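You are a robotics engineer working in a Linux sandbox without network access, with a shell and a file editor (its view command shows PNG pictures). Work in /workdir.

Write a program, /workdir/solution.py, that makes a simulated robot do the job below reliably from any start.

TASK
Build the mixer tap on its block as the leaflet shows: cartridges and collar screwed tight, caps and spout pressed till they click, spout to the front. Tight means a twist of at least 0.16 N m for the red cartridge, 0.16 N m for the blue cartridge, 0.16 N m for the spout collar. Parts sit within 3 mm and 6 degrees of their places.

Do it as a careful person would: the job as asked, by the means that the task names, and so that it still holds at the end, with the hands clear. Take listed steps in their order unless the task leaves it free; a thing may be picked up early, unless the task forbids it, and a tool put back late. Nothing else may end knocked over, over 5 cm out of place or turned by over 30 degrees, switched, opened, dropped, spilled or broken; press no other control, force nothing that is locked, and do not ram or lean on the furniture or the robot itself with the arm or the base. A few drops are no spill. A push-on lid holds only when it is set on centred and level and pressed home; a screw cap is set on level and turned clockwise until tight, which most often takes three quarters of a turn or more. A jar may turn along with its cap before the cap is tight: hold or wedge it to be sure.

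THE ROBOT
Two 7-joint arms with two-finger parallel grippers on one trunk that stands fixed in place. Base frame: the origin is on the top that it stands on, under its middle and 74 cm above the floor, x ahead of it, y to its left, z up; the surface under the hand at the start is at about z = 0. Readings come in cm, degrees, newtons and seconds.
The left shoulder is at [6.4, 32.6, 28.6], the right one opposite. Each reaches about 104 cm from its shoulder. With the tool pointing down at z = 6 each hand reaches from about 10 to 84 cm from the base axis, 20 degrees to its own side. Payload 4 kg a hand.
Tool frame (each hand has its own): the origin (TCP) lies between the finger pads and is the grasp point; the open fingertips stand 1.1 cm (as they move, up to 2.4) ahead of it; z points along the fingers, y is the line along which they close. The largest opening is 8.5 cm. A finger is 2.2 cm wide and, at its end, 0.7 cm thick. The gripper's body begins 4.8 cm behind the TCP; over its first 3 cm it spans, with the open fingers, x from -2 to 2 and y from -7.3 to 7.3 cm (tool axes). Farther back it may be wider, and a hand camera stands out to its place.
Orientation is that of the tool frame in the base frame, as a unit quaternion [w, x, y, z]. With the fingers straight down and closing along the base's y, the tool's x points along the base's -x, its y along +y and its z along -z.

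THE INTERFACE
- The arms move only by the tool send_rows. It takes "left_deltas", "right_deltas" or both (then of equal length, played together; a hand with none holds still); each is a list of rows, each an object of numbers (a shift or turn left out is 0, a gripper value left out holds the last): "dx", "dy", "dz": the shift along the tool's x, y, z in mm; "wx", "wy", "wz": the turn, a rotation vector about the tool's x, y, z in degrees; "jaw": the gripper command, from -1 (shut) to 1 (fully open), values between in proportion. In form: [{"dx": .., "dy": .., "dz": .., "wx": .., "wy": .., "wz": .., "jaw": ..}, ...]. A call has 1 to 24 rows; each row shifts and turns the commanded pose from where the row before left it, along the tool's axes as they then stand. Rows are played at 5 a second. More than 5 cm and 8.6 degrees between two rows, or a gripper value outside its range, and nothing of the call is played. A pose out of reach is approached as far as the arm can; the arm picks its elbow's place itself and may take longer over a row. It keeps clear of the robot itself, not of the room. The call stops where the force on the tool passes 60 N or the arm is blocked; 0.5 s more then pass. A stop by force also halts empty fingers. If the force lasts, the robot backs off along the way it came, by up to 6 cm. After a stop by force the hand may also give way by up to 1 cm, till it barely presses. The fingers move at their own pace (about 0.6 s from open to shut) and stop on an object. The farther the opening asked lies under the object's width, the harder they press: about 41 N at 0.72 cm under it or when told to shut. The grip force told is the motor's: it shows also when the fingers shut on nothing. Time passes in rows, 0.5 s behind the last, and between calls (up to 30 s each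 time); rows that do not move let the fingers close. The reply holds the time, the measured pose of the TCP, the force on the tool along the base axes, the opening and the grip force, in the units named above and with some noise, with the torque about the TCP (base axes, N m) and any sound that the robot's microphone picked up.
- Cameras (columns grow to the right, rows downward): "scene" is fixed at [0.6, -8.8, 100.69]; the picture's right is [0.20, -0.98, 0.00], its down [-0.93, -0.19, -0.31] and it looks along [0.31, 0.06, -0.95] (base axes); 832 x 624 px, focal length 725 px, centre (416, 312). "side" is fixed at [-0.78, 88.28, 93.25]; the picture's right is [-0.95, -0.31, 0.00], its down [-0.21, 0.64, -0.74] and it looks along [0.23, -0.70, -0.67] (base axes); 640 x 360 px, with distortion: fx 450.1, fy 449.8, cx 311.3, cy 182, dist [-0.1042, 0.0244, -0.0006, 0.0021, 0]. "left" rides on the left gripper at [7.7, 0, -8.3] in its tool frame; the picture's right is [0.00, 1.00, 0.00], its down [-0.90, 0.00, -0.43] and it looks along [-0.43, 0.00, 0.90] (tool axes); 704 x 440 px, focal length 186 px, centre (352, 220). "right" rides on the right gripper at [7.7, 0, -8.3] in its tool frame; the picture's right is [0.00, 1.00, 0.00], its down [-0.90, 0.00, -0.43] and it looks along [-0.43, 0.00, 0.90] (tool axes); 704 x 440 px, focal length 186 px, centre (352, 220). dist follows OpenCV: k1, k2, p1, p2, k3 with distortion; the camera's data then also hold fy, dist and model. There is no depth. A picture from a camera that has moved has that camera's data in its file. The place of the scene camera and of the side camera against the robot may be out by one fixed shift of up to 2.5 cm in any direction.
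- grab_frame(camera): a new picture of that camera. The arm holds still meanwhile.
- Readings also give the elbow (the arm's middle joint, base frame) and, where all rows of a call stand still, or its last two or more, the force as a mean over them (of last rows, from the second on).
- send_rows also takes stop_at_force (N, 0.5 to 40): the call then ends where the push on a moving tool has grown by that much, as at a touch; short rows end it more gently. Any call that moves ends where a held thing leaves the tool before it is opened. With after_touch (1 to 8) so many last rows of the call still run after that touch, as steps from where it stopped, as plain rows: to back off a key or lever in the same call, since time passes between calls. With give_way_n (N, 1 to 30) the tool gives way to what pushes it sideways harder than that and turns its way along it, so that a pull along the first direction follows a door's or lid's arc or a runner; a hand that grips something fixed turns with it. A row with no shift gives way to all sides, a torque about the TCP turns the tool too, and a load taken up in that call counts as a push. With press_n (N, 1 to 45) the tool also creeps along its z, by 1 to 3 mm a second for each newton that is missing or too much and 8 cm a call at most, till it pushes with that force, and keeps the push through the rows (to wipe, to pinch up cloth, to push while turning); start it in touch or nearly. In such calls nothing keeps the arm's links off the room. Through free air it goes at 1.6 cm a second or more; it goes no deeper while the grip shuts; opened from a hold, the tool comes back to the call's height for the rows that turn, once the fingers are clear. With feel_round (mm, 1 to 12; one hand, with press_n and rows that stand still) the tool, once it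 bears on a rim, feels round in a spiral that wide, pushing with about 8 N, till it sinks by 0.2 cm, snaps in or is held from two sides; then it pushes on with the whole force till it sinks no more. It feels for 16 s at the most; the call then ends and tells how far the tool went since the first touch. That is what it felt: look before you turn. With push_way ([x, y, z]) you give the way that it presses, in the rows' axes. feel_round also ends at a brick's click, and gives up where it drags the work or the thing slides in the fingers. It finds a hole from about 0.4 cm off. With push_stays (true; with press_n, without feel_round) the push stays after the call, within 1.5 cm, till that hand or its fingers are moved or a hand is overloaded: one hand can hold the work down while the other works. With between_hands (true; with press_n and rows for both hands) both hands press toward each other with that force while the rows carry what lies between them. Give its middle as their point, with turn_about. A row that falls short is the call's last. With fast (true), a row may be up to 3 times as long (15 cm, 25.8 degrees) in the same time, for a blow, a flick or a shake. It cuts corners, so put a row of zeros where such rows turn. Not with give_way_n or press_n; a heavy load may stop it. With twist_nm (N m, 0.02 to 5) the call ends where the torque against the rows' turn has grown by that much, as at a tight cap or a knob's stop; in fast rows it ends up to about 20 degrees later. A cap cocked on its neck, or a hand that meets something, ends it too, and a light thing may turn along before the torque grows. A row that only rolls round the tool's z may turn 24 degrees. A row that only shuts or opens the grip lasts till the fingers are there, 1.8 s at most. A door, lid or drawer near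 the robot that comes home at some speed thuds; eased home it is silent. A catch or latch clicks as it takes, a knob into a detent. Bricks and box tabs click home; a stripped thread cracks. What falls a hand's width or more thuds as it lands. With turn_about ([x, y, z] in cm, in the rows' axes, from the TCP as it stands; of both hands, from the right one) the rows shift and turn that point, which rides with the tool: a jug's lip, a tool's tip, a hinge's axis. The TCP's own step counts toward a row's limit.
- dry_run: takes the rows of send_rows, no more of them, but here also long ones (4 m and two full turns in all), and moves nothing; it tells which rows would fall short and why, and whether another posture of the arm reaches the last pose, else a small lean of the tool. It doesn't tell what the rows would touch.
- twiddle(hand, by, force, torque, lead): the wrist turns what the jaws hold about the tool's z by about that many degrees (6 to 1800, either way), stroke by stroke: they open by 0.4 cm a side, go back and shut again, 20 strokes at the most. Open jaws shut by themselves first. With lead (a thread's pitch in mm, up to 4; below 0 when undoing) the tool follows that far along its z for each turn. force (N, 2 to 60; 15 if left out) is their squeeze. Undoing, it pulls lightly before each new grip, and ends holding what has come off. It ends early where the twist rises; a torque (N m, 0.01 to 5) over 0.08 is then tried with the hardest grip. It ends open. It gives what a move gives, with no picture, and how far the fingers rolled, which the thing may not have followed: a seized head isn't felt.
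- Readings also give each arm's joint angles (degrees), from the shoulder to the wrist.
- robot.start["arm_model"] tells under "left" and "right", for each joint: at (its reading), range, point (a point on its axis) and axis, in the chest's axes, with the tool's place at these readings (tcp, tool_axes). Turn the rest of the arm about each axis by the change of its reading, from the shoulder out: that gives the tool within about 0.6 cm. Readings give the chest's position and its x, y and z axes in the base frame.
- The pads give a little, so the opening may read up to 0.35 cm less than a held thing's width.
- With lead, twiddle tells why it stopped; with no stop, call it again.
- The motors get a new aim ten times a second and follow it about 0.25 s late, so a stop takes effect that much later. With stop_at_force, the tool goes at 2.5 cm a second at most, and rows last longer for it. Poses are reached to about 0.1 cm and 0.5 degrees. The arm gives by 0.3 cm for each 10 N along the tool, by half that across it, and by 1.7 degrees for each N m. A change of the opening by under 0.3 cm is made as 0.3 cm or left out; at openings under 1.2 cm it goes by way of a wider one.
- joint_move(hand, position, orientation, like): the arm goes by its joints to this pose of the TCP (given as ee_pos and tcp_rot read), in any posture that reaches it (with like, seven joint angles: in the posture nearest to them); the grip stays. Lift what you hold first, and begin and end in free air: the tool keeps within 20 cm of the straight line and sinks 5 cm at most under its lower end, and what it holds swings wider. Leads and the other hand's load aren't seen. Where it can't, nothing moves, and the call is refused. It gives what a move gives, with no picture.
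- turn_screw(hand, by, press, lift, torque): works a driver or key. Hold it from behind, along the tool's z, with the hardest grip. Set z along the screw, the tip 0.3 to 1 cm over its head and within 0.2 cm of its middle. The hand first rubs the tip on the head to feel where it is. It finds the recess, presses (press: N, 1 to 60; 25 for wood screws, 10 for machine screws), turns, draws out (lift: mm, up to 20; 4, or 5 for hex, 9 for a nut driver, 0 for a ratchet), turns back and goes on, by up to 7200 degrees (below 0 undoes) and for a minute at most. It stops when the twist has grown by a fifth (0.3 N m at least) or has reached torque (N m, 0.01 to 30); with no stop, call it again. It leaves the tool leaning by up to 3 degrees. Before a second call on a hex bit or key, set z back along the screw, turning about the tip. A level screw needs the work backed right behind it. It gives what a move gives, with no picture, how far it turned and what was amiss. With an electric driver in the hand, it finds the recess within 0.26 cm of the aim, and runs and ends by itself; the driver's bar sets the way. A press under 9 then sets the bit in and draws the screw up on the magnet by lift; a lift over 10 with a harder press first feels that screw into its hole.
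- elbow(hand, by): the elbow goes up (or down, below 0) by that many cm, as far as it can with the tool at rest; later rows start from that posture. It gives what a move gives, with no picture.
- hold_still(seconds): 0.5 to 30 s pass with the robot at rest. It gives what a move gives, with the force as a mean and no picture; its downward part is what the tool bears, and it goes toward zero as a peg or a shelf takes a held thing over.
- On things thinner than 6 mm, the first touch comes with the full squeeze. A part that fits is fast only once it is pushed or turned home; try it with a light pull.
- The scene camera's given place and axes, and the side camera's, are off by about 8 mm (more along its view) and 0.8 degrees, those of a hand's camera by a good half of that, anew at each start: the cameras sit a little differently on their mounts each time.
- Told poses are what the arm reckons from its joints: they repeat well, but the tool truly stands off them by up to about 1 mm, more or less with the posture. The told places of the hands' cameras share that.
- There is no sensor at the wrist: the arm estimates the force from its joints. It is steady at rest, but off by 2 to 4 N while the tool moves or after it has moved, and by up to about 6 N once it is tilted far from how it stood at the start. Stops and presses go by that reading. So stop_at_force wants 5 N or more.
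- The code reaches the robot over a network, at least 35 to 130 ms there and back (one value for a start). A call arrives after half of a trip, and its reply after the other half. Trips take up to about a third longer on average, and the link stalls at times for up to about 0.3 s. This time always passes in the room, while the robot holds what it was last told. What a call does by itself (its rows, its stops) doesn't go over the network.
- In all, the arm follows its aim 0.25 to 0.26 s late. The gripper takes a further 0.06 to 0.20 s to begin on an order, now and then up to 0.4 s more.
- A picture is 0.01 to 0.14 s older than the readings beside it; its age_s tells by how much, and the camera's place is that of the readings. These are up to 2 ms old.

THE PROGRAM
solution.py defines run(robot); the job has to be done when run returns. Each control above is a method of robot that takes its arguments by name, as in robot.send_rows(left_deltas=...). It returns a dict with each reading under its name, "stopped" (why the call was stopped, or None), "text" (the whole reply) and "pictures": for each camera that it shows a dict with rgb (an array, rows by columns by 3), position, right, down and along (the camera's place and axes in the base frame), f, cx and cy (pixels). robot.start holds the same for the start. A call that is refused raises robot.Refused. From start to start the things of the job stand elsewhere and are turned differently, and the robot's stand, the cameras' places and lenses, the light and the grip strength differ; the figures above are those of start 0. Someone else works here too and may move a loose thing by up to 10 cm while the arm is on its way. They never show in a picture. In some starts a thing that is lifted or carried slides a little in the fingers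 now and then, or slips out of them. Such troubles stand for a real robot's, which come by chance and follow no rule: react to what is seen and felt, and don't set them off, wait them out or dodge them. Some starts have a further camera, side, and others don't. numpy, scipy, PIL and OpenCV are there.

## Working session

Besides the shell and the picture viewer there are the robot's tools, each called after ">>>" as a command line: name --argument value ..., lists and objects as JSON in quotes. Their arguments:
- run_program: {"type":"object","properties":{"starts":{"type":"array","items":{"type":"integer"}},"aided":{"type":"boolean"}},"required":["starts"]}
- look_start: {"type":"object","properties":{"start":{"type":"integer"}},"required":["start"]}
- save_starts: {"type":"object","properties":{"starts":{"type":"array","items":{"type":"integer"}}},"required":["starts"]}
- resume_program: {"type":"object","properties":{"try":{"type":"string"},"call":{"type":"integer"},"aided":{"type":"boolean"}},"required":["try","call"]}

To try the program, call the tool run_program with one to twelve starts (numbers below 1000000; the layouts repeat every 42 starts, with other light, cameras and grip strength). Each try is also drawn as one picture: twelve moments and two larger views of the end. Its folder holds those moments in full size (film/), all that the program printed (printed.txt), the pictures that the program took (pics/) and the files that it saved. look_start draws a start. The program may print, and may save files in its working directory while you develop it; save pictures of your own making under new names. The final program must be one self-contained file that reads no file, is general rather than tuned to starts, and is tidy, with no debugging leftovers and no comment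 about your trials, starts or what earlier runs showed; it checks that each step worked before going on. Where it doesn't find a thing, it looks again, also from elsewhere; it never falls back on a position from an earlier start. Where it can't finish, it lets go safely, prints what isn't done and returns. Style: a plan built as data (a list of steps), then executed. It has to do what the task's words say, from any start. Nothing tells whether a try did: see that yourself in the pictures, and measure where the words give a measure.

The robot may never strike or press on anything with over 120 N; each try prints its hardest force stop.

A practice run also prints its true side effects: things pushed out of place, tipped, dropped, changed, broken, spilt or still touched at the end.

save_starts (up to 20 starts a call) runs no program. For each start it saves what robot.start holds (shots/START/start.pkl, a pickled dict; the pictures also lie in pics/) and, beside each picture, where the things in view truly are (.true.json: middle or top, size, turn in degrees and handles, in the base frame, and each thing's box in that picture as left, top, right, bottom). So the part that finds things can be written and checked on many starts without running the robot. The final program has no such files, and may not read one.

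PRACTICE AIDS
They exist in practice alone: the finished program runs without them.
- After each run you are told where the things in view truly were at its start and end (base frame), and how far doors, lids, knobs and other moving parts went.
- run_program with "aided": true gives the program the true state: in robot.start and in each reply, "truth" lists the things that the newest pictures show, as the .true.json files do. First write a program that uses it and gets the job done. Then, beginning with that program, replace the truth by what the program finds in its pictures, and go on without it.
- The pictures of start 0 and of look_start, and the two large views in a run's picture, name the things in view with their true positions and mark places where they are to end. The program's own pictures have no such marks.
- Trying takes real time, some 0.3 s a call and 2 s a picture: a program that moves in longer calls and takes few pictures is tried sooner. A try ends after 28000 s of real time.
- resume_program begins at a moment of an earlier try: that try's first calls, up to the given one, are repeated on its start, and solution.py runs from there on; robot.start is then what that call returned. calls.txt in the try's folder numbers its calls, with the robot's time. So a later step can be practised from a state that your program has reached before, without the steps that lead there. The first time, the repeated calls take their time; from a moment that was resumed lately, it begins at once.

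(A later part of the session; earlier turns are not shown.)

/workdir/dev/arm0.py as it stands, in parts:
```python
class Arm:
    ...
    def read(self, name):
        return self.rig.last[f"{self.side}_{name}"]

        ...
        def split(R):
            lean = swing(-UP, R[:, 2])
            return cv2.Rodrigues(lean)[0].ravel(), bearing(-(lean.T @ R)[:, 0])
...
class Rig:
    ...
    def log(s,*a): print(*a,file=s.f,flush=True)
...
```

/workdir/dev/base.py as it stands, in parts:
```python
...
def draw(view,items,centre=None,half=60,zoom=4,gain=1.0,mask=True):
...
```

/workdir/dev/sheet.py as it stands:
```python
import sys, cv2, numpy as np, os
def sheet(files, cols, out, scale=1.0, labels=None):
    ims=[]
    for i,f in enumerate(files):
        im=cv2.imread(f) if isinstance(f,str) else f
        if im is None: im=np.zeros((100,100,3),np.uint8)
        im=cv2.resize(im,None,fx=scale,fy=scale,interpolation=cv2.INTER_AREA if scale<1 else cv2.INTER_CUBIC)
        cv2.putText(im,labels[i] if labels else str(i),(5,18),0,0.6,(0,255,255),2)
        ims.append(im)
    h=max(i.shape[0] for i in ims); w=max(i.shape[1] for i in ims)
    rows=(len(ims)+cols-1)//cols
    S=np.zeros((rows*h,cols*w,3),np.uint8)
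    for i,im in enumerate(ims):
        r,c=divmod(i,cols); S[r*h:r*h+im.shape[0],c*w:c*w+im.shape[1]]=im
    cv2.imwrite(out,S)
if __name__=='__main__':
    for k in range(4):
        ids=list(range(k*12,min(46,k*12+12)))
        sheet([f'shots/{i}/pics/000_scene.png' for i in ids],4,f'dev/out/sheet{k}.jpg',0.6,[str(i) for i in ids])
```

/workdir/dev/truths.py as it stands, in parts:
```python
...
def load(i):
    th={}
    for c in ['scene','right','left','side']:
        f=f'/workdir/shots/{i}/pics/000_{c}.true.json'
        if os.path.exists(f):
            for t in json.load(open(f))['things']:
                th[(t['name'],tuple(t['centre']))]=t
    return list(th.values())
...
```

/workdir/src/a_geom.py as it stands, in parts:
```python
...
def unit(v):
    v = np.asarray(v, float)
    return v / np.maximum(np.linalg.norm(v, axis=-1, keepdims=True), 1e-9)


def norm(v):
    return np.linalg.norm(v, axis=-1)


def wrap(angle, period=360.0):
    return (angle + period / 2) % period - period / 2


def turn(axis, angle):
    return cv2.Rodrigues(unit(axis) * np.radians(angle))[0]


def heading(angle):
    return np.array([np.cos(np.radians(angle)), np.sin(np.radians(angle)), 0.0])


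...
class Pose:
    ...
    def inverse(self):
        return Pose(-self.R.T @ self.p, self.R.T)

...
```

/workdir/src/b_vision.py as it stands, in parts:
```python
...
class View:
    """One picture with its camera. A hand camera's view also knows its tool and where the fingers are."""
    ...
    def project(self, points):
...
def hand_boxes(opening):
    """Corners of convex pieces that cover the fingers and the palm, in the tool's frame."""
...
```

```bash
cd /workdir; cat dev/arm0.py; cat dev/exp.py; cat dev/base.py
```

```text
class Arm:
    UPPER, FORE, HAND = 42.07, 31.44, 30.95

    def __init__(self, rig, side):
        self.rig, self.side = rig, side
        model, start = rig.robot.start["arm_model"][side], rig.robot.start
        self.shoulder = np.array([*model["point"][0][:2], 0.0]) + start["chest position"]
        sign = np.sign(model["axis"][0][2])
        self.signs = np.array([sign, 1, -sign, 1, -sign, 1, -sign])

    def read(self, name):
        return self.rig.last[f"{self.side}_{name}"]

    @property
    def pose(self):
        w, x, y, z = self.read("tcp_rot")
        return Pose(np.array(self.read("ee_pos"), float), Rotation.from_quat([x, y, z, w]).as_matrix())

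    @property
    def angles(self):
        return np.array(self.read("joint angles")) * self.signs

    def posture(self, pose):
        wrist = pose.p - self.HAND * pose.axis - self.shoulder
        span = norm(wrist)
        bend = (span ** 2 - self.UPPER ** 2 - self.FORE ** 2) / (2 * self.UPPER * self.FORE)
        elbow = np.arccos(np.clip(bend, -1, 1))
        lean = np.arctan2(norm(wrist[:2]), wrist[2]) - np.arctan2(self.FORE * np.sin(elbow), self.UPPER + self.FORE * np.cos(elbow))
        forearm = turn(UP, bearing(wrist)) @ turn(Y, np.degrees(lean + elbow))
        M = forearm.T @ pose.R @ turn(UP, 180)
        return np.array([bearing(wrist), np.degrees(lean), 0.0, np.degrees(elbow), bearing(M[:, 2]),
                         np.degrees(np.arccos(np.clip(M[2, 2], -1, 1))), bearing([-M[2, 0], M[2, 1]])])

    def path(self, goal, start=None, step=4.8, spin=8.4):
        a = start or self.pose
        def split(R):
            lean = swing(-UP, R[:, 2])
            return cv2.Rodrigues(lean)[0].ravel(), bearing(-(lean.T @ R)[:, 0])
        (v0, y0), (v1, y1) = split(a.R), split(goal.R)
        q0, q1 = self.angles, self.posture(goal)
        def roll(q):
            return q[6] + q[4] * np.cos(np.radians(q[5]))
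        expect = (q1[0] - wrap(q0[0] + q0[2] - q1[0]) - q1[0]) * 0 + wrap(q1[0] - self.posture(a)[0]) - (q1[6] - q0[6])
        dy = expect + wrap(y1 - y0 - expect)
        n = int(max(1, np.ceil(norm(goal.p - a.p) / step), np.ceil(np.hypot(abs(dy), np.degrees(norm(v1 - v0))) * 1.1 / spin)))
        return [Pose(a.p + (goal.p - a.p) * t, cv2.Rodrigues(v0 + (v1 - v0) * t)[0] @ tool_axes(y0 + dy * t)) for t in np.linspace(0, 1, n + 1)]

    def rows(self, poses):
        rows = []
        for a, b in zip(poses, poses[1:]):
            d, w = a.R.T @ (b.p - a.p) * 10, np.degrees(cv2.Rodrigues(a.R.T @ b.R)[0].ravel())
            rows.append(dict(zip(("dx", "dy", "dz", "wx", "wy", "wz"), map(float, (*d, *w)))))
        return rows

    def send(self, rows, **options):
        for k in range(0, len(rows), 24):
            r = self.rig.call("send_rows", **{f"{self.side}_deltas": rows[k:k + 24]}, **options)
            if r["stopped"]:
                break
        return r

    def move(self, goal, jaw=None, fast=False, step=4.8, **options):
        rows = self.rows(self.path(goal, spin=18 if fast else 8.4, step=step))
        if jaw is not None:
            rows[0]["jaw"] = jaw
        if fast: options['fast']=True
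        r = self.send(rows, **options)
        self.rig.show(self.side, f"move {goal.p} err {self.pose.p-goal.p} {np.degrees(norm(cv2.Rodrigues(self.pose.R.T@goal.R)[0].ravel())):.1f} can {self.posture(self.pose)*self.signs}")
        return r

    def reposture(self, goal):
        x, y, z, w = Rotation.from_matrix(goal.R).as_quat()
        r = self.rig.call("joint_move", hand=self.side, position=goal.p.tolist(), orientation=[w, x, y, z], like=(self.posture(goal) * self.signs).tolist())
        self.rig.show(self.side, f"joint {goal.p} can {self.posture(goal)*self.signs}")

import time, json, pickle, os
np.set_printoptions(precision=2,suppress=True,linewidth=200)
class Rig:
    def __init__(s,robot):
        s.robot=robot; s.last=robot.start; s.n=0; s.dt=0; s.f=open('log.txt','w'); s.views=[]
        s.arms={h:Arm(s,h) for h in ('left','right')}
    def call(s,name,**k):
        t=time.time(); r=getattr(s.robot,name)(**k); s.n+=1; s.dt=time.time()-t
        if 'left_ee_pos' in r: s.last=r
        return r
    def log(s,*a): print(*a,file=s.f,flush=True)
    def show(s,h,tag=''):
        L=s.last
        extra=[l for l in L['text'].split('\n') if not l.startswith(('t:','left_','right_','chest')) and 'allow a turn' not in l]
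        s.log(s.n,h[0],tag,'t',L['t'],L['stopped'],L[h+'_ee_pos'],'F',L[h+'_contact_force'],'T',L[h+'_torque'],'o',L[h+'_opening'],L[h+'_grasp_force'],'q',L[h+'_joint angles'],extra,round(s.dt,1))
    def pic(s,c,tag=''):
        r=s.call('grab_frame',camera=c); p=r['pictures'][c]
        d={k:v for k,v in p.items() if k!='rgb'}; d['cam']=c; d['tag']=tag; d['n']=s.n; d['truth']=r.get('truth')
        d['file']=sorted(f for f in os.listdir('pics') if f.endswith(c+'.png'))[-1]
        if c in s.arms: P=s.arms[c].pose; d['tool']=(P.p,P.R); d['opening']=s.arms[c].read('opening')
        s.views.append(d); pickle.dump(s.views,open('views.pkl','wb'))
        s.log(s.n,'pic',c,tag,d['file'],round(s.dt,1))
        return p
def run(robot):
    g=Rig(robot); T=robot.start['truth']; json.dump(T,open('truth.json','w')); t0=time.time()
    body=[t for t in T if t['name']=='mixer body'][0]; c=np.array(body['centre'])
    park={}
    for h,sg in (('left',1),('right',-1)):
        a=g.arms[h]
        a.move(Pose(at_height(a.pose.p,40),a.pose.R))
        park[h]=Pose(at_height(a.shoulder+30*heading(sg*50),42),tool_axes(sg*50+180))
        a.reposture(park[h])
    g.pic('scene')
    for h,sg in (('left',1),('right',-1)):
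        a=g.arms[h]
        for x,y in ((30,42),(30,22),(30,2)):
            a.move(Pose(np.array([x,sg*y,31.]),tool_axes(180,15)),fast=True); g.pic(h,'survey')
        az=bearing(c-a.shoulder)
        for k,(yaw,z,pitch) in enumerate(((az+180-135,13,0),(az+180-45,13,0),(az+180+45,13,0),(az+180+135,13,0),(az+180,19,0))):
            if k==0: a.move(Pose(at_height(c,31),tool_axes(yaw,pitch)),fast=True)
            a.move(Pose(at_height(c,z),tool_axes(yaw,pitch)),fast=True); g.pic(h,'calib')
        a.move(Pose(at_height(c,35),a.pose.R))
        a.move(park[h],fast=True)
    print('wall',time.time()-t0)
import os, sys, json, pickle, time, glob
os.environ['OPENBLAS_NUM_THREADS']='1'
sys.path.insert(0,'/workdir/dev')
for _f in sorted(glob.glob('/workdir/src/*.py')):
    exec(compile(open(_f).read(),_f,'exec'))
from sheet import sheet
np.set_printoptions(precision=2,suppress=True,linewidth=200)
def load_views(run,pick=lambda d:True,mounts={}):
    out=[]
    for d in pickle.load(open(f'/workdir/runs/{run}/views.pkl','rb')):
        if not pick(d): continue
        d=dict(d); d['rgb']=cv2.imread(f"/workdir/runs/{run}/pics/{d['file']}")[...,::-1].copy()
        v=View(d,Pose(*d['tool']) if 'tool' in d else None,d.get('opening'),mounts.get(d['cam'])); v.meta={k:x for k,x in d.items() if k!='rgb'}; out.append(v)
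    return out
def draw(view,items,centre=None,half=60,zoom=4,gain=1.0,mask=True):
    im=np.clip(view.rgb[...,::-1].astype('f')*gain,0,255).astype(np.uint8)
    if mask: im[...,1][(view.free==0)&(cv2.dilate(view.free,np.ones((3,3)))>0)]=160
    c=np.round(view.project(centre)).astype(int) if centre is not None else np.array(im.shape[1::-1])//2
    hw=(half,half) if np.isscalar(half) else half
    o=c-hw
    M=np.float32([[zoom,0,-(o[0]-.5)*zoom-.5],[0,zoom,-(o[1]-.5)*zoom-.5]])
    im=cv2.warpAffine(im,M,(int(2*hw[0]*zoom),int(2*hw[1]*zoom)),flags=cv2.INTER_CUBIC)
    for k,(pieces,pose,*rest) in enumerate(items):
        _,uv,_,_=outline(pieces,pose,view,0.2,*rest)
        for p in uv@M[:,:2].T+M[:,2]:
            cv2.circle(im,(int(p[0]*8),int(p[1]*8)),7,[(0,255,0),(255,0,255),(0,255,255)][k%3],-1,cv2.LINE_AA,3)
    return im
def tru(run): return json.load(open(f'/workdir/runs/{run}/truth.json'))
from scipy.spatial import cKDTree
def at(x,y=0,z=0): return Pose(np.array([x,y,z],float),np.eye(3))
def vec_pose(v): return Pose(np.array(v[:3],float),cv2.Rodrigues(np.radians(np.array(v[3:6],float)))[0])
def icp(build,x0,reaches=(5,3,2,1.5,1.2),prior=None,quiet=False):
    """build(x) -> list of (pieces, pose, view); fits x to the edges"""
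    x=np.array(x0,float)
    for reach in reaches:
        obs=[]
        for pieces,pose,v in build(x):
            _,uv,n,w=outline(pieces,pose,v,0.15); o,c=edge_offsets(v,uv,n,reach); k=c>0.3
            obs.append((uv[k]+o[k,None]*n[k],n[k],np.sqrt(c*w)[k]))
        def res(x):
            r=[]
            for (pieces,pose,v),(p,pn,w) in zip(build(x),obs):
                _,uv,n,ww=(a[0] for a in outlines(pieces,v,pose.p[None],pose.R[None],0.1))
                uv,n=uv[ww>0],n[ww>0]
                if not len(p): continue
                i=cKDTree(np.c_[uv,3*doubled(n)]).query(np.c_[p,3*doubled(pn)])[1]
                d=((p-uv[i])*n[i]).sum(1)*np.sign((n[i]*pn).sum(1)); r.append(d*w)
            if prior is not None: r.append((x-x0)/prior)
            return np.concatenate(r)
        for it in range(2):
            r=res(x); J=np.stack([np.clip((res(x+e*0.02)-r)/0.02,-60,60) for e in np.eye(len(x))],1)
            w=1/(1+(r/(0.35*reach))**2)
            if prior is not None: w[-len(x):]=1
            x=x-np.linalg.solve((J.T*w)@J+1e-3*np.eye(len(x)),(J.T*w)@r)
        if not quiet: print(reach,'rms',np.sqrt(np.mean(np.minimum(r,2)**2)).round(3),'med',np.median(abs(r)).round(3),len(r))
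    return x
```

View /workdir/start0/pics/000_scene.png

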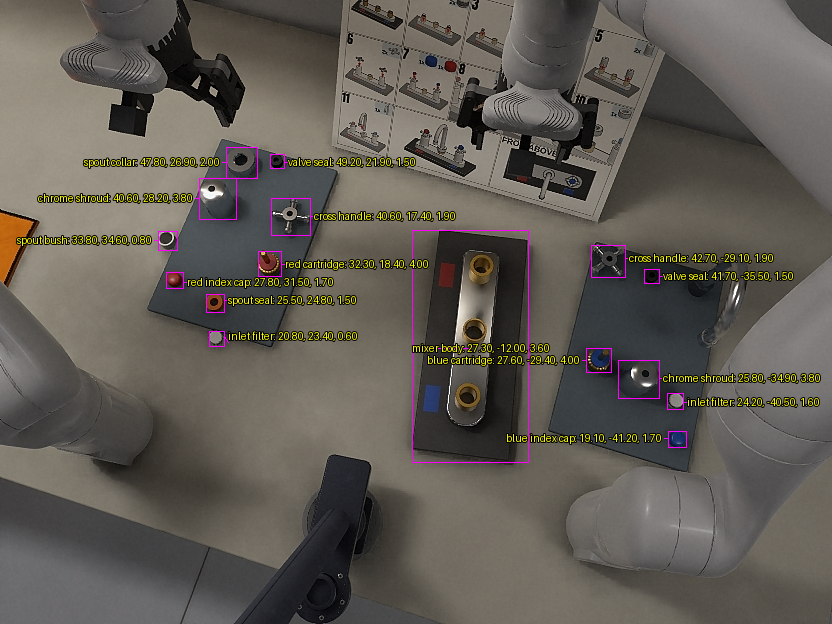

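View /workdir/start0/pics/000_side.png

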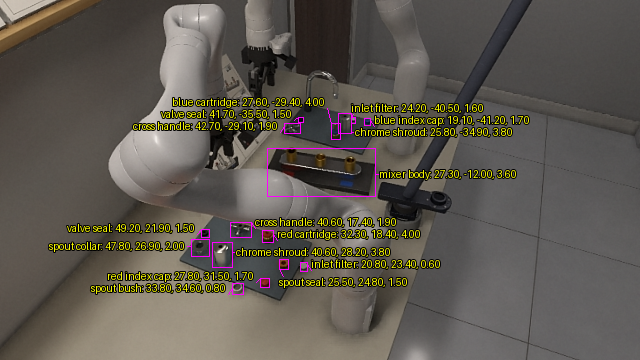

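```bash
cd /workdir; cat dev/truths.py dev/sheet.py dev/t4.py dev/t5.py dev/t1.py dev/t2.py dev/ortho.py; cat runs/006_start0/log.txt | cut -c1-330 | head -50
```

```text
import json, glob, os
def load(i):
    th={}
    for c in ['scene','right','left','side']:
        f=f'/workdir/shots/{i}/pics/000_{c}.true.json'
        if os.path.exists(f):
            for t in json.load(open(f))['things']:
                th[(t['name'],tuple(t['centre']))]=t
    return list(th.values())
if __name__=='__main__':
    for i in list(range(46))+[78]:
        T=load(i)
        if not T: continue
        b=[t for t in T if t['name']=='mixer body'][0]
        print(i,len(T),'body',b['centre'][:2],b['yaw'],'|','; '.join(f"{t['name']} t{t['tilt']} z{t['foot_top_z']}" for t in T if t['tilt']>2))
    names=set()
    for i in range(46):
        for t in load(i): names.add((t['name'],tuple(t['size']), tuple(sorted(t.keys()))))
    for n in sorted(names): print(n[:2], [k for k in n[2] if k not in ('box','centre','foot_top_z','name','size','tilt','yaw')])
import sys, cv2, numpy as np, os
def sheet(files, cols, out, scale=1.0, labels=None):
    ims=[]
    for i,f in enumerate(files):
        im=cv2.imread(f) if isinstance(f,str) else f
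        if im is None: im=np.zeros((100,100,3),np.uint8)
        im=cv2.resize(im,None,fx=scale,fy=scale,interpolation=cv2.INTER_AREA if scale<1 else cv2.INTER_CUBIC)
        cv2.putText(im,labels[i] if labels else str(i),(5,18),0,0.6,(0,255,255),2)
        ims.append(im)
    h=max(i.shape[0] for i in ims); w=max(i.shape[1] for i in ims)
    rows=(len(ims)+cols-1)//cols
    S=np.zeros((rows*h,cols*w,3),np.uint8)
    for i,im in enumerate(ims):
        r,c=divmod(i,cols); S[r*h:r*h+im.shape[0],c*w:c*w+im.shape[1]]=im
    cv2.imwrite(out,S)
if __name__=='__main__':
    for k in range(4):
        ids=list(range(k*12,min(46,k*12+12)))
        sheet([f'shots/{i}/pics/000_scene.png' for i in ids],4,f'dev/out/sheet{k}.jpg',0.6,[str(i) for i in ids])
exec(open('/workdir/dev/base.py').read())
M=pickle.load(open('dev/mounts2.pkl','rb'))
def rod(a,b,r,rims=''):
    a,b=np.array(a,float),np.array(b,float); return Tube(r,0,norm(b-a),0,rims,Pose(a,swing(UP,b-a)))
def spout(H,R,r,zo,ro,lo,hr,hz):
    a=np.radians(np.linspace(0,180,13)); pts=[[R-R*np.cos(t),0,H+R*np.sin(t)] for t in a]
    return [Tube(hr,1,hz,0,'low high'),Tube(r,hz,H,0,'')]+[rod(p,q,r) for p,q in zip(pts,pts[1:])]+[Tube(r,zo+lo,H,0,'',at(2*R)),Tube(ro,zo,zo+lo,0,'low high',at(2*R))]
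for run in ('006_start0',):
    V=load_views(run,lambda d:d['tag']=='survey',{c:vec_pose(M[run,c][3:9]) for c in ('left','right')})
    V=[V[2],V[3],V[4],V[5]]
    def tri(uvs):
        return least_squares(lambda p:np.concatenate([V[i].project(p)-np.array(uv) for i,uv in uvs.items()]),[40,-40,10]).x
    s=lambda x,y,k:((x-669*k)/.95,(y-418)/.95)
    print('holder top',tri({2:s(1112,565,1),3:s(1858,566,2)}),'outlet',tri({2:s(1108,622,1),3:s(1886,623,2)}),'apex',tri({2:s(1157,588,1),3:s(1975,590,2)}))
    def build(x): return [(spout(*x[3:]),Pose(np.array([x[0],x[1],0]),turn(UP,x[2])),v) for v in V]
    x=icp(build,[41.3,-42.6,173,11.8,5.4,.9,8.5,1.05,1.5,1.4,4.2],(5,4,3,2,1.5),np.array([3,3,5,2,2,.2,2,.1,.3,.3,1]),quiet=True); print(x)
    sheet([draw(v,[(p,P)],P([4,0,11]),(90,60),3.5,1.4) for p,P,v in build(x)[1:]],3,'dev/out/a.jpg')
exec(open('/workdir/dev/base.py').read())
from truths import load
def start_views(s):
    V=[]
    for c,p in s['pictures'].items():
        if c in('left','right'):
            w,x,y,z=s[c+'_tcp_rot']; V.append(View(p,Pose(np.array(s[c+'_ee_pos']),Rotation.from_quat([x,y,z,w]).as_matrix()),s[c+'_opening']))
        elif c=='scene': V.append(View(p))
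    return V
if __name__=='__main__':
  out={}
  for i in list(range(46))+[78]:
    s=pickle.load(open(f'shots/{i}/start.pkl','rb')); V=start_views(s); t0=time.time()
    m,mats=find_mats(V); sb,B=find_block(V,mats); T={t['name']:t for t in load(i)}
    if not T: continue
    b=T['mixer body']; 
    # wall profile
    R=mats[0].R; mid=(mats[0].p+mats[1].p)/2
    F=brightening([v for v in V if v.tool],0,0.3)
    d=((MAP-mid)@R); step=-(F@R[:2,0]); k=(abs(d[...,1])<90)&(d[...,0]>25)&(d[...,0]<50)
    h=np.bincount(((d[...,0][k]-25)).astype(int),step[k]); 
    print(i,f'{m:.2f} {sb:.2f} lab {label_score(B,V):.1f}',round(bearing(R[:,0])),mats[0].inverse()(mats[1].p)[:2].round(0),'col',mats[0].inverse()(T['spout collar']['centre'])[:2].round(0),'blk',(B.p-b['centre'])[:2].round(1),round(wrap(bearing(B.R[:,0])-b['yaw'])),'wall',25.5+h.argmax(),round(h.max()),round(np.sort(h)[-4]))
    out[i]=(mats[0].p,mats[1].p,bearing(R[:,0]),25.5+h.argmax())
  print(time.time()-t0); pickle.dump(out,open('dev/mats.pkl','wb'))
exec(open('/workdir/dev/base.py').read())
M={}
for run,cam in (('006_start0','right'),('006_start0','left'),('006_start9','left'),('006_start9','right')):
    V=load_views(run,lambda d:d['tag']=='calib' and d['cam']==cam)
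    b=[t for t in tru(run) if t['name']=='mixer body'][0]
    P=Pose(at_height(b['centre'],0),turn(UP,b['yaw']))
    obs=[];ims=[]
    for v in V:
        it=[]
        for k in (-1,0,1):
            ring=[Tube(1.6,-2.5,0,1.1 if k else 1.3,'high')]
            c=P([9*k,0,7.2 if k else 6.8]); G=grid(1.2,0.05)
            s=scan(ring,[v],c[None],np.eye(3)[None],G)[0]
            Q=refine(ring,Pose(c+G[s.argmax()],np.eye(3)),[v],[1,1,.3,0,0,0])
            a=agreement(ring,Q,[v]); it.append((ring,Q))
            if v.sees(Q.p+[[1.5,0,0],[-1.5,0,0],[0,1.5,0],[0,-1.5,0]]).all(): obs.append((v,k,v.project(Q.p),a))
            if cam=='right' and run[-1]=='0': ims.append(draw(v,[(ring,Q)],Q.p,34,3))
    if ims: sheet(ims,8,'dev/out/a.jpg')
    def res(x):
        B=Pose(np.array([x[0],x[1],0]),turn(UP,x[2])); r=[]
        for v,k,uv,a in obs:
            v.remount(vec_pose(x[3:9])); r+=list(v.project(B([x[9]*k,0,7.2 if k else x[10]]))-uv)
        return np.r_[r,x[3:9]/.5*.3]
    x=least_squares(res,[*P.p[:2],b['yaw'],0,0,0,0,0,0,9,6.8],loss='soft_l1').x
    print(run,cam,x,np.round(np.std(res(x)[:-6]),2),np.array([o[3] for o in obs])); M[run,cam]=x[:9]
pickle.dump(M,open('dev/mounts.pkl','wb'))
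exec(open('/workdir/dev/base.py').read())
def body(ro,ri,rm,rmi,zm,plate,hx,hy,lx,ly,lw,lh,zs=7.2,deck=4.0,L=9.0):
    return [Tube(ro,deck,zs,ri,'high',at(-L)),Tube(ro,deck,zs,ri,'high',at(L)),Tube(rm,deck,zm,rmi,'high'),Slab((hx,hy),plate,plate),Slab((lw,lh),plate,plate,at(lx,ly)),Slab((lw,lh),plate,plate,at(-lx,ly))]
M=pickle.load(open('dev/mounts.pkl','rb')); M2={}
for run,cam in M:
    V=load_views(run,lambda d:d['tag']=='calib' and d['cam']==cam)
    def build(x,n=9):
        out=[]
        for v in V:
            v.remount(vec_pose(x[3:9])); out.append((body(*x[9:])[:n],Pose(np.array([x[0],x[1],0]),turn(UP,x[2])),v))
        return out
    x0=np.array([*M[run,cam],1.6,1.15,1.55,1.3,6.55,2,16,6.5,9,-4.6,1.8,1.1])
    x=icp(lambda x:build(x,3),x0,(4,3,2,1.5),np.array([3]*9+[.3]*12),quiet=True)
    print(x[:9],x[9:14])
    x=icp(build,x,(6,4,2.5,1.5,1.2),np.array([.01]*14+[.5]*7),quiet=True)
    x=icp(build,x,(1.5,1.2),np.array([1]*21),quiet=True)
    print(run,cam,x[:9],x[9:]); M2[run,cam]=x[:9]
    if cam=='right' and run[-1]=='0': sheet([draw(v,[(p,P)],P([0,0,5]),(240,130),2) for p,P,v in build(x)[1:3]],2,'dev/out/a.jpg')
pickle.dump(M2,open('dev/mounts2.pkl','wb'))
import pickle, numpy as np, cv2, sys
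sys.path.insert(0,'/workdir/dev')
from sheet import sheet
def project(c,P):
    d=P-c['position']; w=d@c['along']; a=(d@c['right'])/np.maximum(w,1e-3); b=(d@c['down'])/np.maximum(w,1e-3)
    ok=w>1
    if 'dist' in c:
        k1,k2,p1,p2,k3=c['dist']; r=a*a+b*b; ok&=r<1.5; s=1+k1*r+k2*r*r+k3*r**3
        a,b=a*s+2*p1*a*b+p2*(r+2*a*a),b*s+p1*(r+2*b*b)+2*p2*a*b
    u=c['cx']+c['f']*a-.5; v=c['cy']+c.get('fy',c['f'])*b-.5
    return np.where(ok,u,-9),np.where(ok,v,-9)
def ortho(c,z=0,x=(-20,100),y=(-90,80),res=0.5):
    xs=np.arange(x[1],x[0],-res); ys=np.arange(y[1],y[0],-res)
    P=np.stack(np.broadcast_arrays(xs[:,None],ys[None,:],z),-1).astype(float)
    u,v=project(c,P)
    return cv2.remap(c['rgb'][...,::-1].copy(),u.astype('f'),v.astype('f'),cv2.INTER_LINEAR)
if __name__=='__main__':
    ims=[];lab=[]
    for i in [0,3,6,8,10,14,28,35,9,45]:
        s=pickle.load(open(f'shots/{i}/start.pkl','rb'))
        for c in ('scene','left','right'):
            ims.append(ortho(s['pictures'][c])); lab.append(f'{i}{c[0]}')
    sheet(ims,6,'dev/out/a.jpg',1.0,lab)
    for i in list(range(46))+[78]:
        s=pickle.load(open(f'shots/{i}/start.pkl','rb'))
        print(i,np.round(s['pictures']['scene']['position']).astype(int),'dist' in s['pictures']['scene'],np.round(s['pictures']['side']['position']).astype(int) if 'side' in s['pictures'] else None,end=' | ')
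1 l move [39.14 24.11 40.  ] err [-0.04  0.    0.01] 0.1 can [ 15.19   3.72   0.    85.61   0.17  90.48 164.93] t 1.2 None [39.1, 24.11, 40.01] F [0.4, 0.4, -0.8] T [0.05, 0.07, -0.13] o 8.53 0.2 q [134.3, -37.8, 68.3, 87.1, 36.5, 105.5, 120.1] [] 1.0
2 l joint [25.28 55.98 42.  ] can [-50.    -1.85   0.    87.67   0.    94.18  -0.  ] t 10.0 None [25.3, 55.94, 42.0] F [0.5, -0.4, -0.8] T [0.22, 0.1, 0.0] o 8.53 0.2 q [-42.8, -2.1, 7.0, 87.9, 0.3, 94.2, -0.1] [] 6.0
3 r move [ 44.1  -12.88  40.  ] err [-0.69 -0.28 -6.76] 1.2 can [ 27.88  16.4   -0.    82.35  -0.08  82.37 152.36] t 11.2 stopped in row 3 (right hand): the arm was blocked (forearm on something outside); the commanded pose is now the measured one [43.41, -13.16, 33.24] F [-0.8, -0.7, 0.9] T [0.21, -0.23, -0.02] o 8.53 0.0 q [2.
4 r joint [ 25.28 -55.98  42.  ] can [-50.    -1.85  -0.    87.67  -0.    94.18   0.  ] t 12.9 stopped (right hand): the arm was blocked; the commanded pose is now the measured one [43.27, -14.49, 33.15] F [0.7, -0.4, 0.1] T [0.04, 0.04, 0.06] o 8.53 0.1 q [1.6, 19.3, -35.6, 82.4, 11.4, 83.6, 135.9] ['the right forearm leant on 
5 pic scene  006_scene.png 0.9
6 l move [30. 42. 31.] err [-0.06 -0.01 -0.06] 0.3 can [-29.07 -16.75   0.   121.59  -7.93  62.17  32.09] t 14.3 None [29.94, 41.99, 30.94] F [0.8, 0.1, -2.5] T [0.15, 0.18, -0.18] o 8.53 0.1 q [-29.2, -16.7, 0.2, 121.6, -8.0, 62.3, 32.5] ['the right forearm leant on something, up to 8 N', 'hardest press of base, trunk or arm so
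7 pic left survey 008_left.png 1.0
8 l move [30. 22. 31.] err [-0.02 -0.03  0.1 ] 0.2 can [ 34.91 -15.12   0.   120.34   9.8   62.64 -38.39] t 16.1 None [29.98, 21.97, 31.1] F [-2.2, -0.7, 0.8] T [0.24, -0.11, -0.01] o 8.53 0.0 q [-27.8, -22.0, -39.4, 119.2, -12.0, 63.4, -7.2] ['hardest press of base, trunk or arm so far: 39 N', 'stops so far: 2'] 1.4
9 pic left survey 010_left.png 0.7
10 l move [30.  2. 31.] err [0.1  0.04 0.07] 0.2 can [ 62.55   6.61   0.   100.87  14.56  66.06 -67.84] t 17.7 None [30.1, 2.04, 31.07] F [-3.3, -0.3, -1.1] T [0.16, -0.29, -0.13] o 8.53 0.0 q [-58.6, -25.8, -91.6, 99.3, -18.4, 67.9, -30.9] ['hardest press of base, trunk or arm so far: 39 N', 'stops so far: 2'] 1.2
11 pic left survey 012_left.png 0.7
12 l move [ 27.3 -12.   31. ] err [0.09 0.02 0.05] 0.4 can [ 64.41  26.37   0.    71.5   -0.26  82.17 135.55] t 21.5 None [27.39, -11.98, 31.05] F [-1.2, 0.9, -1.8] T [-0.07, 0.0, -0.17] o 8.53 0.1 q [-104.5, -27.7, -156.3, 70.9, -11.2, 83.6, 147.0] ['hardest press of base, trunk or arm so far: 39 N', 'stops so far: 2'] 2.8
13 l move [ 27.3 -12.   13. ] err [-0.04 -0.01  0.03] 0.5 can [ 64.69  35.58   0.    91.25  -0.05  52.92 134.56] t 23.0 None [27.26, -12.01, 13.03] F [-1.4, -1.3, -1.1] T [0.17, -0.15, -0.06] o 8.53 0.1 q [-102.2, -37.6, -154.4, 90.7, -18.7, 55.7, 152.9] ['hardest press of base, trunk or arm so far: 39 N', 'stops so far: 2'] 1.4
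14 pic left calib 016_left.png 0.6
15 l move [ 27.3 -12.   13. ] err [ 0.   -0.06  0.05] 0.4 can [64.84 35.8   0.   90.77  0.28 53.47 44.94] t 24.9 None [27.3, -12.06, 13.05] F [-0.8, -0.5, -0.6] T [0.14, -0.08, -0.14] o 8.53 0.0 q [-77.9, -64.9, -92.8, 89.3, -64.7, 87.6, 95.9] ['the right forearm leant on something, up to 4 N', 'hardest press of base, trunk or a
16 pic left calib 018_left.png 0.4
17 l move [ 27.3 -12.   13. ] err [ 0.03  0.03 -0.07] 0.3 can [ 64.47  35.82   0.    90.99  -0.32  53.22 -44.83] t 27.3 None [27.33, -11.97, 12.93] F [-1.8, 0.2, -1.8] T [0.0, -0.24, -0.02] o 8.53 0.1 q [-78.2, -65.8, -91.8, 89.4, -65.9, 88.8, 6.4] ['hardest press of base, trunk or arm so far: 39 N', 'stops so far: 2'] 1.5
18 pic left calib 021_left.png 0.5
19 l move [ 27.3 -12.   13. ] err [-0.03  0.02 -0.01] 0.3 can [  64.56   35.65    0.     91.21   -0.26   52.99 -134.87] t 29.7 None [27.27, -11.98, 12.99] F [-0.5, 0.1, -1.3] T [0.0, -0.02, -0.11] o 8.53 0.2 q [-78.0, -64.7, -93.1, 89.7, -64.8, 87.4, -84.0] ['hardest press of base, trunk or arm so far: 39 N', 'stops so far: 2'] 
20 pic left calib 023_left.png 0.5
21 l move [ 27.3 -12.   19. ] err [-0.06 -0.02  0.01] 0.4 can [64.86 31.47  0.   86.06  0.22 62.59  0.03] t 33.0 None [27.24, -12.02, 19.01] F [-1.7, -0.8, -1.1] T [0.15, -0.19, -0.15] o 8.53 0.1 q [-78.6, -55.4, -97.1, 84.4, -54.6, 87.4, 45.0] ['hardest press of base, trunk or arm so far: 39 N', 'stops so far: 2'] 2.1
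22 pic left calib 026_left.png 0.6
23 l move [ 27.3 -12.   35. ] err [0.03 0.   0.11] 0.4 can [64.86 25.95  0.   64.74  0.35 89.4  -0.18] t 34.5 None [27.33, -12.0, 35.11] F [-0.7, -0.9, -0.5] T [0.22, -0.07, -0.06] o 8.53 0.0 q [-82.7, -45.2, -93.4, 63.3, -47.2, 106.0, 35.7] ['hardest press of base, trunk or arm so far: 39 N', 'stops so far: 2'] 1.0
24 l move [25.28 55.98 42.  ] err [ 0.25 -0.09  0.06] 0.3 can [-49.27  -1.71   0.    87.43   0.26  94.29  -0.77] t 38.9 None [25.53, 55.89, 42.06] F [-1.2, -0.6, -2.1] T [0.14, -0.24, -0.16] o 8.53 0.0 q [-91.4, -0.9, -40.5, 86.3, -0.3, 94.4, 0.9] ['hardest press of base, trunk or arm so far: 39 N', 'stops so far: 2'] 3.1
25 r move [ 30. -42.  31.] err [ 0.03 -0.01 -0.05] 0.3 can [-29.81 -16.4   -0.   121.36  -8.65  62.44  32.97] t 41.8 None [30.03, -42.01, 30.95] F [2.0, -0.4, -0.3] T [0.13, 0.17, 0.21] o 8.53 0.0 q [-34.3, -16.5, -2.9, 121.3, -9.9, 62.7, 35.1] ['hardest press of base, trunk or arm so far: 39 N', 'stops so far: 2'] 2.1
26 pic right survey 031_right.png 0.5
27 r move [ 30. -22.  31.] err [-0.01  0.01 -0.11] 0.3 can [ 34.73 -14.98  -0.   120.61   9.71  62.28 -38.11] t 43.5 None [29.99, -21.99, 30.89] F [2.0, -0.7, 1.5] T [-0.02, 0.23, 0.24] o 8.53 0.1 q [-32.8, -23.3, -41.6, 119.5, -14.5, 63.9, -3.5] ['hardest press of base, trunk or arm so far: 39 N', 'stops so far: 2'] 1.4
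28 pic right survey 033_right.png 0.6
29 r move [30. -2. 31.] err [ 0.08  0.08 -0.09] 0.6 can [ 62.84   7.26  -0.   100.38  14.75  66.64 -68.04] t 45.1 None [30.08, -1.92, 30.91] F [1.3, 0.9, -0.3] T [-0.26, 0.19, 0.18] o 8.53 0.1 q [-59.1, -30.0, -87.7, 98.8, -23.1, 70.2, -26.1] ['hardest press of base, trunk or arm so far: 39 N', 'stops so far: 2'] 1.5
30 pic right survey 036_right.png 0.8
31 r move [ 27.3 -12.   31. ] err [ 0.   -0.08  0.01] 0.7 can [  44.12   -0.82   -0.    106.91   -0.36   73.45 -134.83] t 47.0 None [27.3, -12.08, 31.01] F [0.9, 0.5, 1.6] T [-0.14, 0.2, 0.25] o 8.53 0.2 q [-70.8, -39.5, -65.0, 105.5, -35.9, 93.0, -81.1] ['hardest press of base, trunk or arm so far: 39 N', 'stops so far: 2'] 1.4
32 r move [ 27.3 -12.   13. ] err [-0.05  0.01  0.03] 0.4 can [  44.56   15.42   -0.    127.81   -0.19   37.   -134.57] t 48.5 None [27.25, -11.99, 13.03] F [1.4, -0.5, 1.3] T [0.09, 0.12, -0.01] o 8.53 0.2 q [-81.7, -49.8, -86.4, 126.3, -54.1, 70.0, -67.5] ['hardest press of base, trunk or arm so far: 39 N', 'stops so far: 2'] 
33 pic right calib 039_right.png 0.7
34 r move [ 27.3 -12.   13. ] err [ 0.04 -0.04  0.  ] 0.3 can [ 44.57  15.23  -0.   128.21   0.13  36.32 -44.91] t 50.4 None [27.34, -12.04, 13.0] F [0.0, 0.8, 1.6] T [-0.17, -0.13, 0.01] o 8.53 0.1 q [-88.3, -29.0, -111.0, 126.8, -37.4, 48.3, 1.2] ['hardest press of base, trunk or arm so far: 39 N', 'stops so far: 2'] 1.4
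35 pic right calib 042_right.png 0.9
36 r move [ 27.3 -12.   13. ] err [-0.06  0.01 -0.03] 0.3 can [ 44.81  15.43  -0.   127.97   0.19  36.71  44.88] t 52.3 None [27.24, -11.99, 12.97] F [2.0, 0.0, 1.0] T [-0.06, 0.3, 0.07] o 8.53 0.1 q [-105.5, -19.5, -137.4, 127.1, -20.4, 40.1, 72.2] ['hardest press of base, trunk or arm so far: 39 N', 'stops so far: 2'] 1.5
37 pic right calib 044_right.png 0.6
38 r move [ 27.3 -12.   13. ] err [ 0.05  0.03 -0.01] 0.4 can [ 44.57  15.26  -0.   128.2   -0.    36.22 134.86] t 54.4 None [27.35, -11.97, 12.99] F [0.0, 0.5, 0.9] T [-0.1, -0.1, 0.16] o 8.53 0.0 q [-124.3, -16.0, -160.9, 127.8, -8.7, 37.2, 149.1] ['hardest press of base, trunk or arm so far: 39 N', 'stops so far: 2'] 1.5
39 pic right calib 046_right.png 0.7
40 r move [ 27.3 -12.   19. ] err [0.06 0.02 0.02] 0.1 can [ 44.5    8.2   -0.   121.97  -0.06  49.94   0.1 ] t 57.0 None [27.36, -11.98, 19.02] F [-0.1, 0.9, -0.3] T [-0.08, -0.09, -0.06] o 8.53 0.0 q [-75.8, -39.1, -83.6, 120.5, -41.6, 70.6, 55.1] ['hardest press of base, trunk or arm so far: 39 N', 'stops so far: 2'] 2.2
41 pic right calib 049_right.png 1.1
42 r move [ 27.3 -12.   35. ] err [ 0.06 -0.01  0.01] 0.4 can [44.15 -1.38 -0.   99.99 -0.34 81.62  0.21] t 58.6 None [27.36, -12.01, 35.01] F [-0.8, -1.1, 0.7] T [0.16, -0.44, -0.06] o 8.53 0.0 q [-66.6, -31.7, -67.8, 98.6, -29.2, 94.3, 44.2] ['hardest press of base, trunk or arm so far: 39 N', 'stops so far: 2'] 1.2
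43 r move [ 25.28 -55.98  42.  ] err [0.06 0.13 0.13] 0.4 can [-49.69  -2.22  -0.    87.79   0.06  94.03  -0.21] t 61.9 None [25.34, -55.85, 42.13] F [-2.2, -0.2, 1.0] T [0.1, -0.47, -0.11] o 8.53 0.0 q [-93.8, -1.5, -41.8, 86.6, -0.9, 94.1, 2.0] ['hardest press of base, trunk or arm so far: 39 N', 'stops so far: 2'] 2.4
```

```bash
cd /workdir; cat > dev/k1.py <<'E'
exec(open('/workdir/dev/base.py').read())
import re
s=pickle.load(open('shots/0/start.pkl','rb'))
for h in ('left','right'):
    m=s['arm_model'][h]; print(h,{k:np.round(v,2).tolist() for k,v in m.items() if k in('range','at')})
def fk(m,q):
    T=Pose(np.zeros(3),np.eye(3)); P=[];A=[]
    for p,a,d in zip(np.array(m['point']),np.array(m['axis']),np.array(q)-m['at']):
        P.append(T(p)); A.append(T.R@unit(a)); R=turn(a,d); T=T@Pose(p-R@p,R)
    return T@Pose(np.array(m['tcp']),np.array(m['tool_axes']).T),np.array(P),np.array(A)
L=[l for l in open('runs/006_start0/log.txt') if ' r move' in l or ' l move' in l or 'joint [' in l]
Q=[(l.split()[1],int(l.split()[0]),np.array(eval(re.search(r' q (\[.*?\])',l)[1]))) for l in L]
for (h,n,q0),(h1,n1,q1) in zip(Q,Q[1:]):
    if h!=h1 or n1<7: continue
    m=s['arm_model']['left' if h=='l' else 'right']; a=fk(m,q0)[0]; b=fk(m,q1)[0]
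    rv=cv2.Rodrigues(b.R@a.R.T)[0].ravel()
    if norm(rv)>2: continue
    q=q0.copy()
    for t in np.linspace(0,1,41)[1:]:
        g=Pose(a.p+(b.p-a.p)*t,cv2.Rodrigues(rv*t)[0]@a.R)
        for _ in range(2):
            T,P,A=fk(m,q); J=np.vstack([np.cross(A,T.p-P).T,A.T]); e=np.r_[g.p-T.p,cv2.Rodrigues(g.R@T.R.T)[0].ravel()]
            q+=np.degrees(np.linalg.pinv(J)@e)
    print(h,n1,q0[:3],q1[:3],q[:3].round(1))
M=pickle.load(open('dev/mats.pkl','rb'))
from truths import load
for i,(a,b,y,w) in M.items():
    if i>41 and i!=78: continue
    B=[t for t in load(i) if t['name']=='mixer body'][0]; mid=(a+b)/2; f=heading(y)
    print(i,round(y),a[:2].round().astype(int),b[:2].round().astype(int),'B',np.round(B['centre'][:2]).astype(int),round(wrap(B['yaw']-y)),'wallL',round(37-(np.array([6,33,0])-mid)@f),'R',round(37-(np.array([6,-33,0])-mid)@f),end=' | ')
E
python3 dev/k1.py
```

```text
left {'at': [135.56, -46.29, 70.34, 103.14, 43.33, 94.68, 111.5], 'range': [[-175.0, 175.0], [-126.0, 126.0], [-175.0, 175.0], [2.0, 145.0], [-175.0, 175.0], [-117.0, 117.0], [-175.0, 175.0]]}
right {'at': [2.58, 23.24, -36.05, 91.18, 14.28, 70.27, 138.72], 'range': [[-175.0, 175.0], [-126.0, 126.0], [-175.0, 175.0], [2.0, 145.0], [-175.0, 175.0], [-117.0, 117.0], [-175.0, 175.0]]}
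l 8 [-29.2 -16.7   0.2] [-27.8 -22.  -39.4] [-28.2 -22.1 -39.6]
l 10 [-27.8 -22.  -39.4] [-58.6 -25.8 -91.6] [-58.6 -25.6 -91.9]
l 13 [-104.5  -27.7 -156.3] [-102.2  -37.6 -154.4] [-104.4  -37.  -158.1]
l 15 [-102.2  -37.6 -154.4] [-77.9 -64.9 -92.8] [ -89.8  -43.5 -132. ]
l 17 [-77.9 -64.9 -92.8] [-78.2 -65.8 -91.8] [-78.2 -72.1 -83.3]
l 19 [-78.2 -65.8 -91.8] [-78.  -64.7 -93.1] [-78.  -72.7 -82.3]
l 23 [-78.6 -55.4 -97.1] [-82.7 -45.2 -93.4] [-82.7 -45.4 -92.9]
r 27 [-34.3 -16.5  -2.9] [-32.8 -23.3 -41.6] [-33.6 -23.6 -41.9]
r 29 [-32.8 -23.3 -41.6] [-59.1 -30.  -87.7] [-59.1 -29.8 -88. ]
r 31 [-59.1 -30.  -87.7] [-70.8 -39.5 -65. ] [-71.  -39.8 -64.8]
r 32 [-70.8 -39.5 -65. ] [-81.7 -49.8 -86.4] [-81.7 -50.2 -86. ]
r 34 [-81.7 -49.8 -86.4] [ -88.3  -29.  -111. ] [ -86.   -32.  -106.1]
r 36 [ -88.3  -29.  -111. ] [-105.5  -19.5 -137.4] [-104.2  -19.9 -135.7]
r 38 [-105.5  -19.5 -137.4] [-124.3  -16.  -160.9] [-123.2  -16.1 -159.6]
r 42 [-75.8 -39.1 -83.6] [-66.6 -31.7 -67.8] [-66.7 -31.8 -67.7]
r 43 [-66.6 -31.7 -67.8] [-93.8  -1.5 -41.8] [-96.1  -1.5 -44. ]
0 -6 [37 24] [ 31 -35] B [ 27 -12] -170 wallL 69 R 62 | 1 0 [32 20] [ 36 -39] B [ 28 -10] -179 wallL 65 R 65 | 2 -4 [34 13] [ 30 -42] B [ 30 -20] -11 wallL 66 R 61 | 3 36 [25 -5] [ 59 -52] B [ 33 -32] -169 wallL 30 R 69 | 4 0 [36 20] [ 37 -38] B [31 -8] -94 wallL 68 R 68 | 5 -4 [38 26] [ 34 -32] B [24 -4] 50 wallL 70 R 65 | 6 -4 [36 31] [ 29 -27] B [28 -5] 176 wallL 66 R 61 | 7 -4 [34 22] [ 30 -36] B [ 25 -10] -175 wallL 66 R 62 | 8 -8 [35 20] [ 28 -36] B [ 26 -10] 22 wallL 68 R 59 | 9 -2 [36 30] [ 34 -24] B [27  4] 156 wallL 67 R 64 | 10 -4 [38 36] [ 33 -22] B [23 12] 177 wallL 68 R 64 | 11 -4 [34 26] [ 32 -32] B [25 -7] 163 wallL 66 R 62 | 12 -4 [38 28] [ 34 -30] B [26  2] -31 wallL 70 R 65 | 13 0 [32 25] [ 36 -36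] B [26 -6] 146 wallL 64 R 64 | 14 -4 [36  9] [ 32 -51] B [ 29 -21] -66 wallL 69 R 64 | 15 -2 [36 25] [ 33 -32] B [24 -7] 150 wallL 67 R 64 | 16 -2 [36 14] [ 32 -44] B [ 27 -14] -137 wallL 67 R 65 | 17 -6 [36 20] [ 28 -40] B [22 -9] 83 wallL 68 R 61 | 18 -2 [34 14] [ 32 -44] B [ 26 -17] 16 wallL 65 R 63 | 19 0 [35 17] [ 35 -40] B [ 26 -17] 6 wallL 66 R 66 | 20 -2 [35 20] [ 33 -36] B [ 20 -14] 175 wallL 66 R 64 | 21 2 [32 22] [ 38 -36] B [32 -3] 162 wallL 64 R 67 | 22 6 [30 22] [ 35 -36] B [24 -7] 163 wallL 59 R 66 | 23 0 [34 22] [ 32 -35] B [28 -5] -20 wallL 64 R 64 | 24 8 [34 22] [ 40 -38] B [34 -9] -20 wallL 62 R 71 | 25 2 [33 21] [ 37 -40] B [ 26 -11] 133 wallL 64 R 67 | 26 -6 [36 17] [ 30 -39] B [ 31 -13] 12 wallL 68 R 61 | 27 0 [32 22] [ 32 -38] B [26 -7] 164 wallL 63 R 63 | 28 -6 [34 20] [ 28 -39] B [28 -9] -91 wallL 67 R 60 | 29 0 [35 20] [ 38 -38] B [ 34 -10] -82 wallL 68 R 68 | 30 4 [34 16] [ 38 -44] B [35 -4] 179 wallL 63 R 68 | 31 4 [32 16] [ 36 -42] B [ 22 -15] 168 wallL 62 R 66 | 32 0 [38 16] [ 34 -42] B [ 27 -14] 48 wallL 67 R 67 | 33 2 [32 22] [ 36 -34] B [22 -7] 106 wallL 64 R 66 | 34 -4 [34 22] [ 32 -37] B [31 -8] 3 wallL 67 R 62 | 35 48 [23 -3] [ 64 -43] B [ 36 -33] 28 wallL 21 R 70 | 37 -4 [36 20] [ 35 -39] B [23 -9] -167 wallL 70 R 65 | 38 -6 [34 32] [ 30 -26] B [32  3] -60 wallL 66 R 59 | 39 -6 [36 16] [ 29 -40] B [ 32 -12] -36 wallL 68 R 61 | 40 6 [32 18] [ 38 -39] B [ 30 -15] -159 wallL 61 R 68 | 41 2 [34 20] [ 35 -34] B [ 24 -10] -168 wallL 64 R 66 | 78 4 [33 18] [ 36 -38] B [34 -8] 172 wallL 63 R 67 | 
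```

```bash
cd /workdir; cat > dev/g1.py <<'E'
exec(open('/workdir/dev/base.py').read())
def tool(s,c):
    w,x,y,z=s[c+'_tcp_rot']; return Pose(np.array(s[c+'_ee_pos']),Rotation.from_quat([x,y,z,w]).as_matrix())
def box(x,y,z): return np.array(list(itertools.product(x,y,z)),float)
B=[box((6.2,9.4),(-2.2,2.2),(-11,-7.5)),box((-4.5,4.5),(-4.5,4.5),(-9,-31)),box((-7.5,0),(-4.7,4.7),(-15.5,-19.5))]
ims=[]
for i in range(46):
    s=pickle.load(open(f'shots/{i}/start.pkl','rb'))
    if 'side' not in s['pictures']: continue
    v=View(s['pictures']['side'])
    for c in('left','right'):
        T=tool(s,c); uv=v.project(T([[0,0,0],[0,0,-30]]))
        d=norm(T.p-v.eye)
        if (uv>20).all() and (uv<[620,340]).all() and d<105:
            im=draw(v,[],T([0,0,-12]),(62,75),3,1.5); o=np.round(v.project(T([0,0,-12]))).astype(int)-[62,75]
            for k,b in enumerate(B+hand_boxes(8.5)):
                h=cv2.convexHull(((v.project(T(b))-o+.5)*3).astype(np.int32)); cv2.polylines(im,[h],True,(0,255,0) if k<3 else (255,0,255),1)
            ims.append(im); print(i,c,round(d),(T.inverse()(v.eye)).round())
sheet(ims[:10],5,'dev/out/a.jpg')
E
python3 dev/g1.py
```

```text
0 left 98 [ 40.  64. -63.]
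3 right 100 [ 21. -66. -72.]
9 left 65 [ 34.  16. -52.]
11 left 58 [ 22.  25. -48.]
28 left 102 [ 55. -29. -81.]
35 right 101 [-20. -69. -71.]
38 left 104 [ 80.  35. -57.]
40 left 90 [  6.  39. -81.]
```

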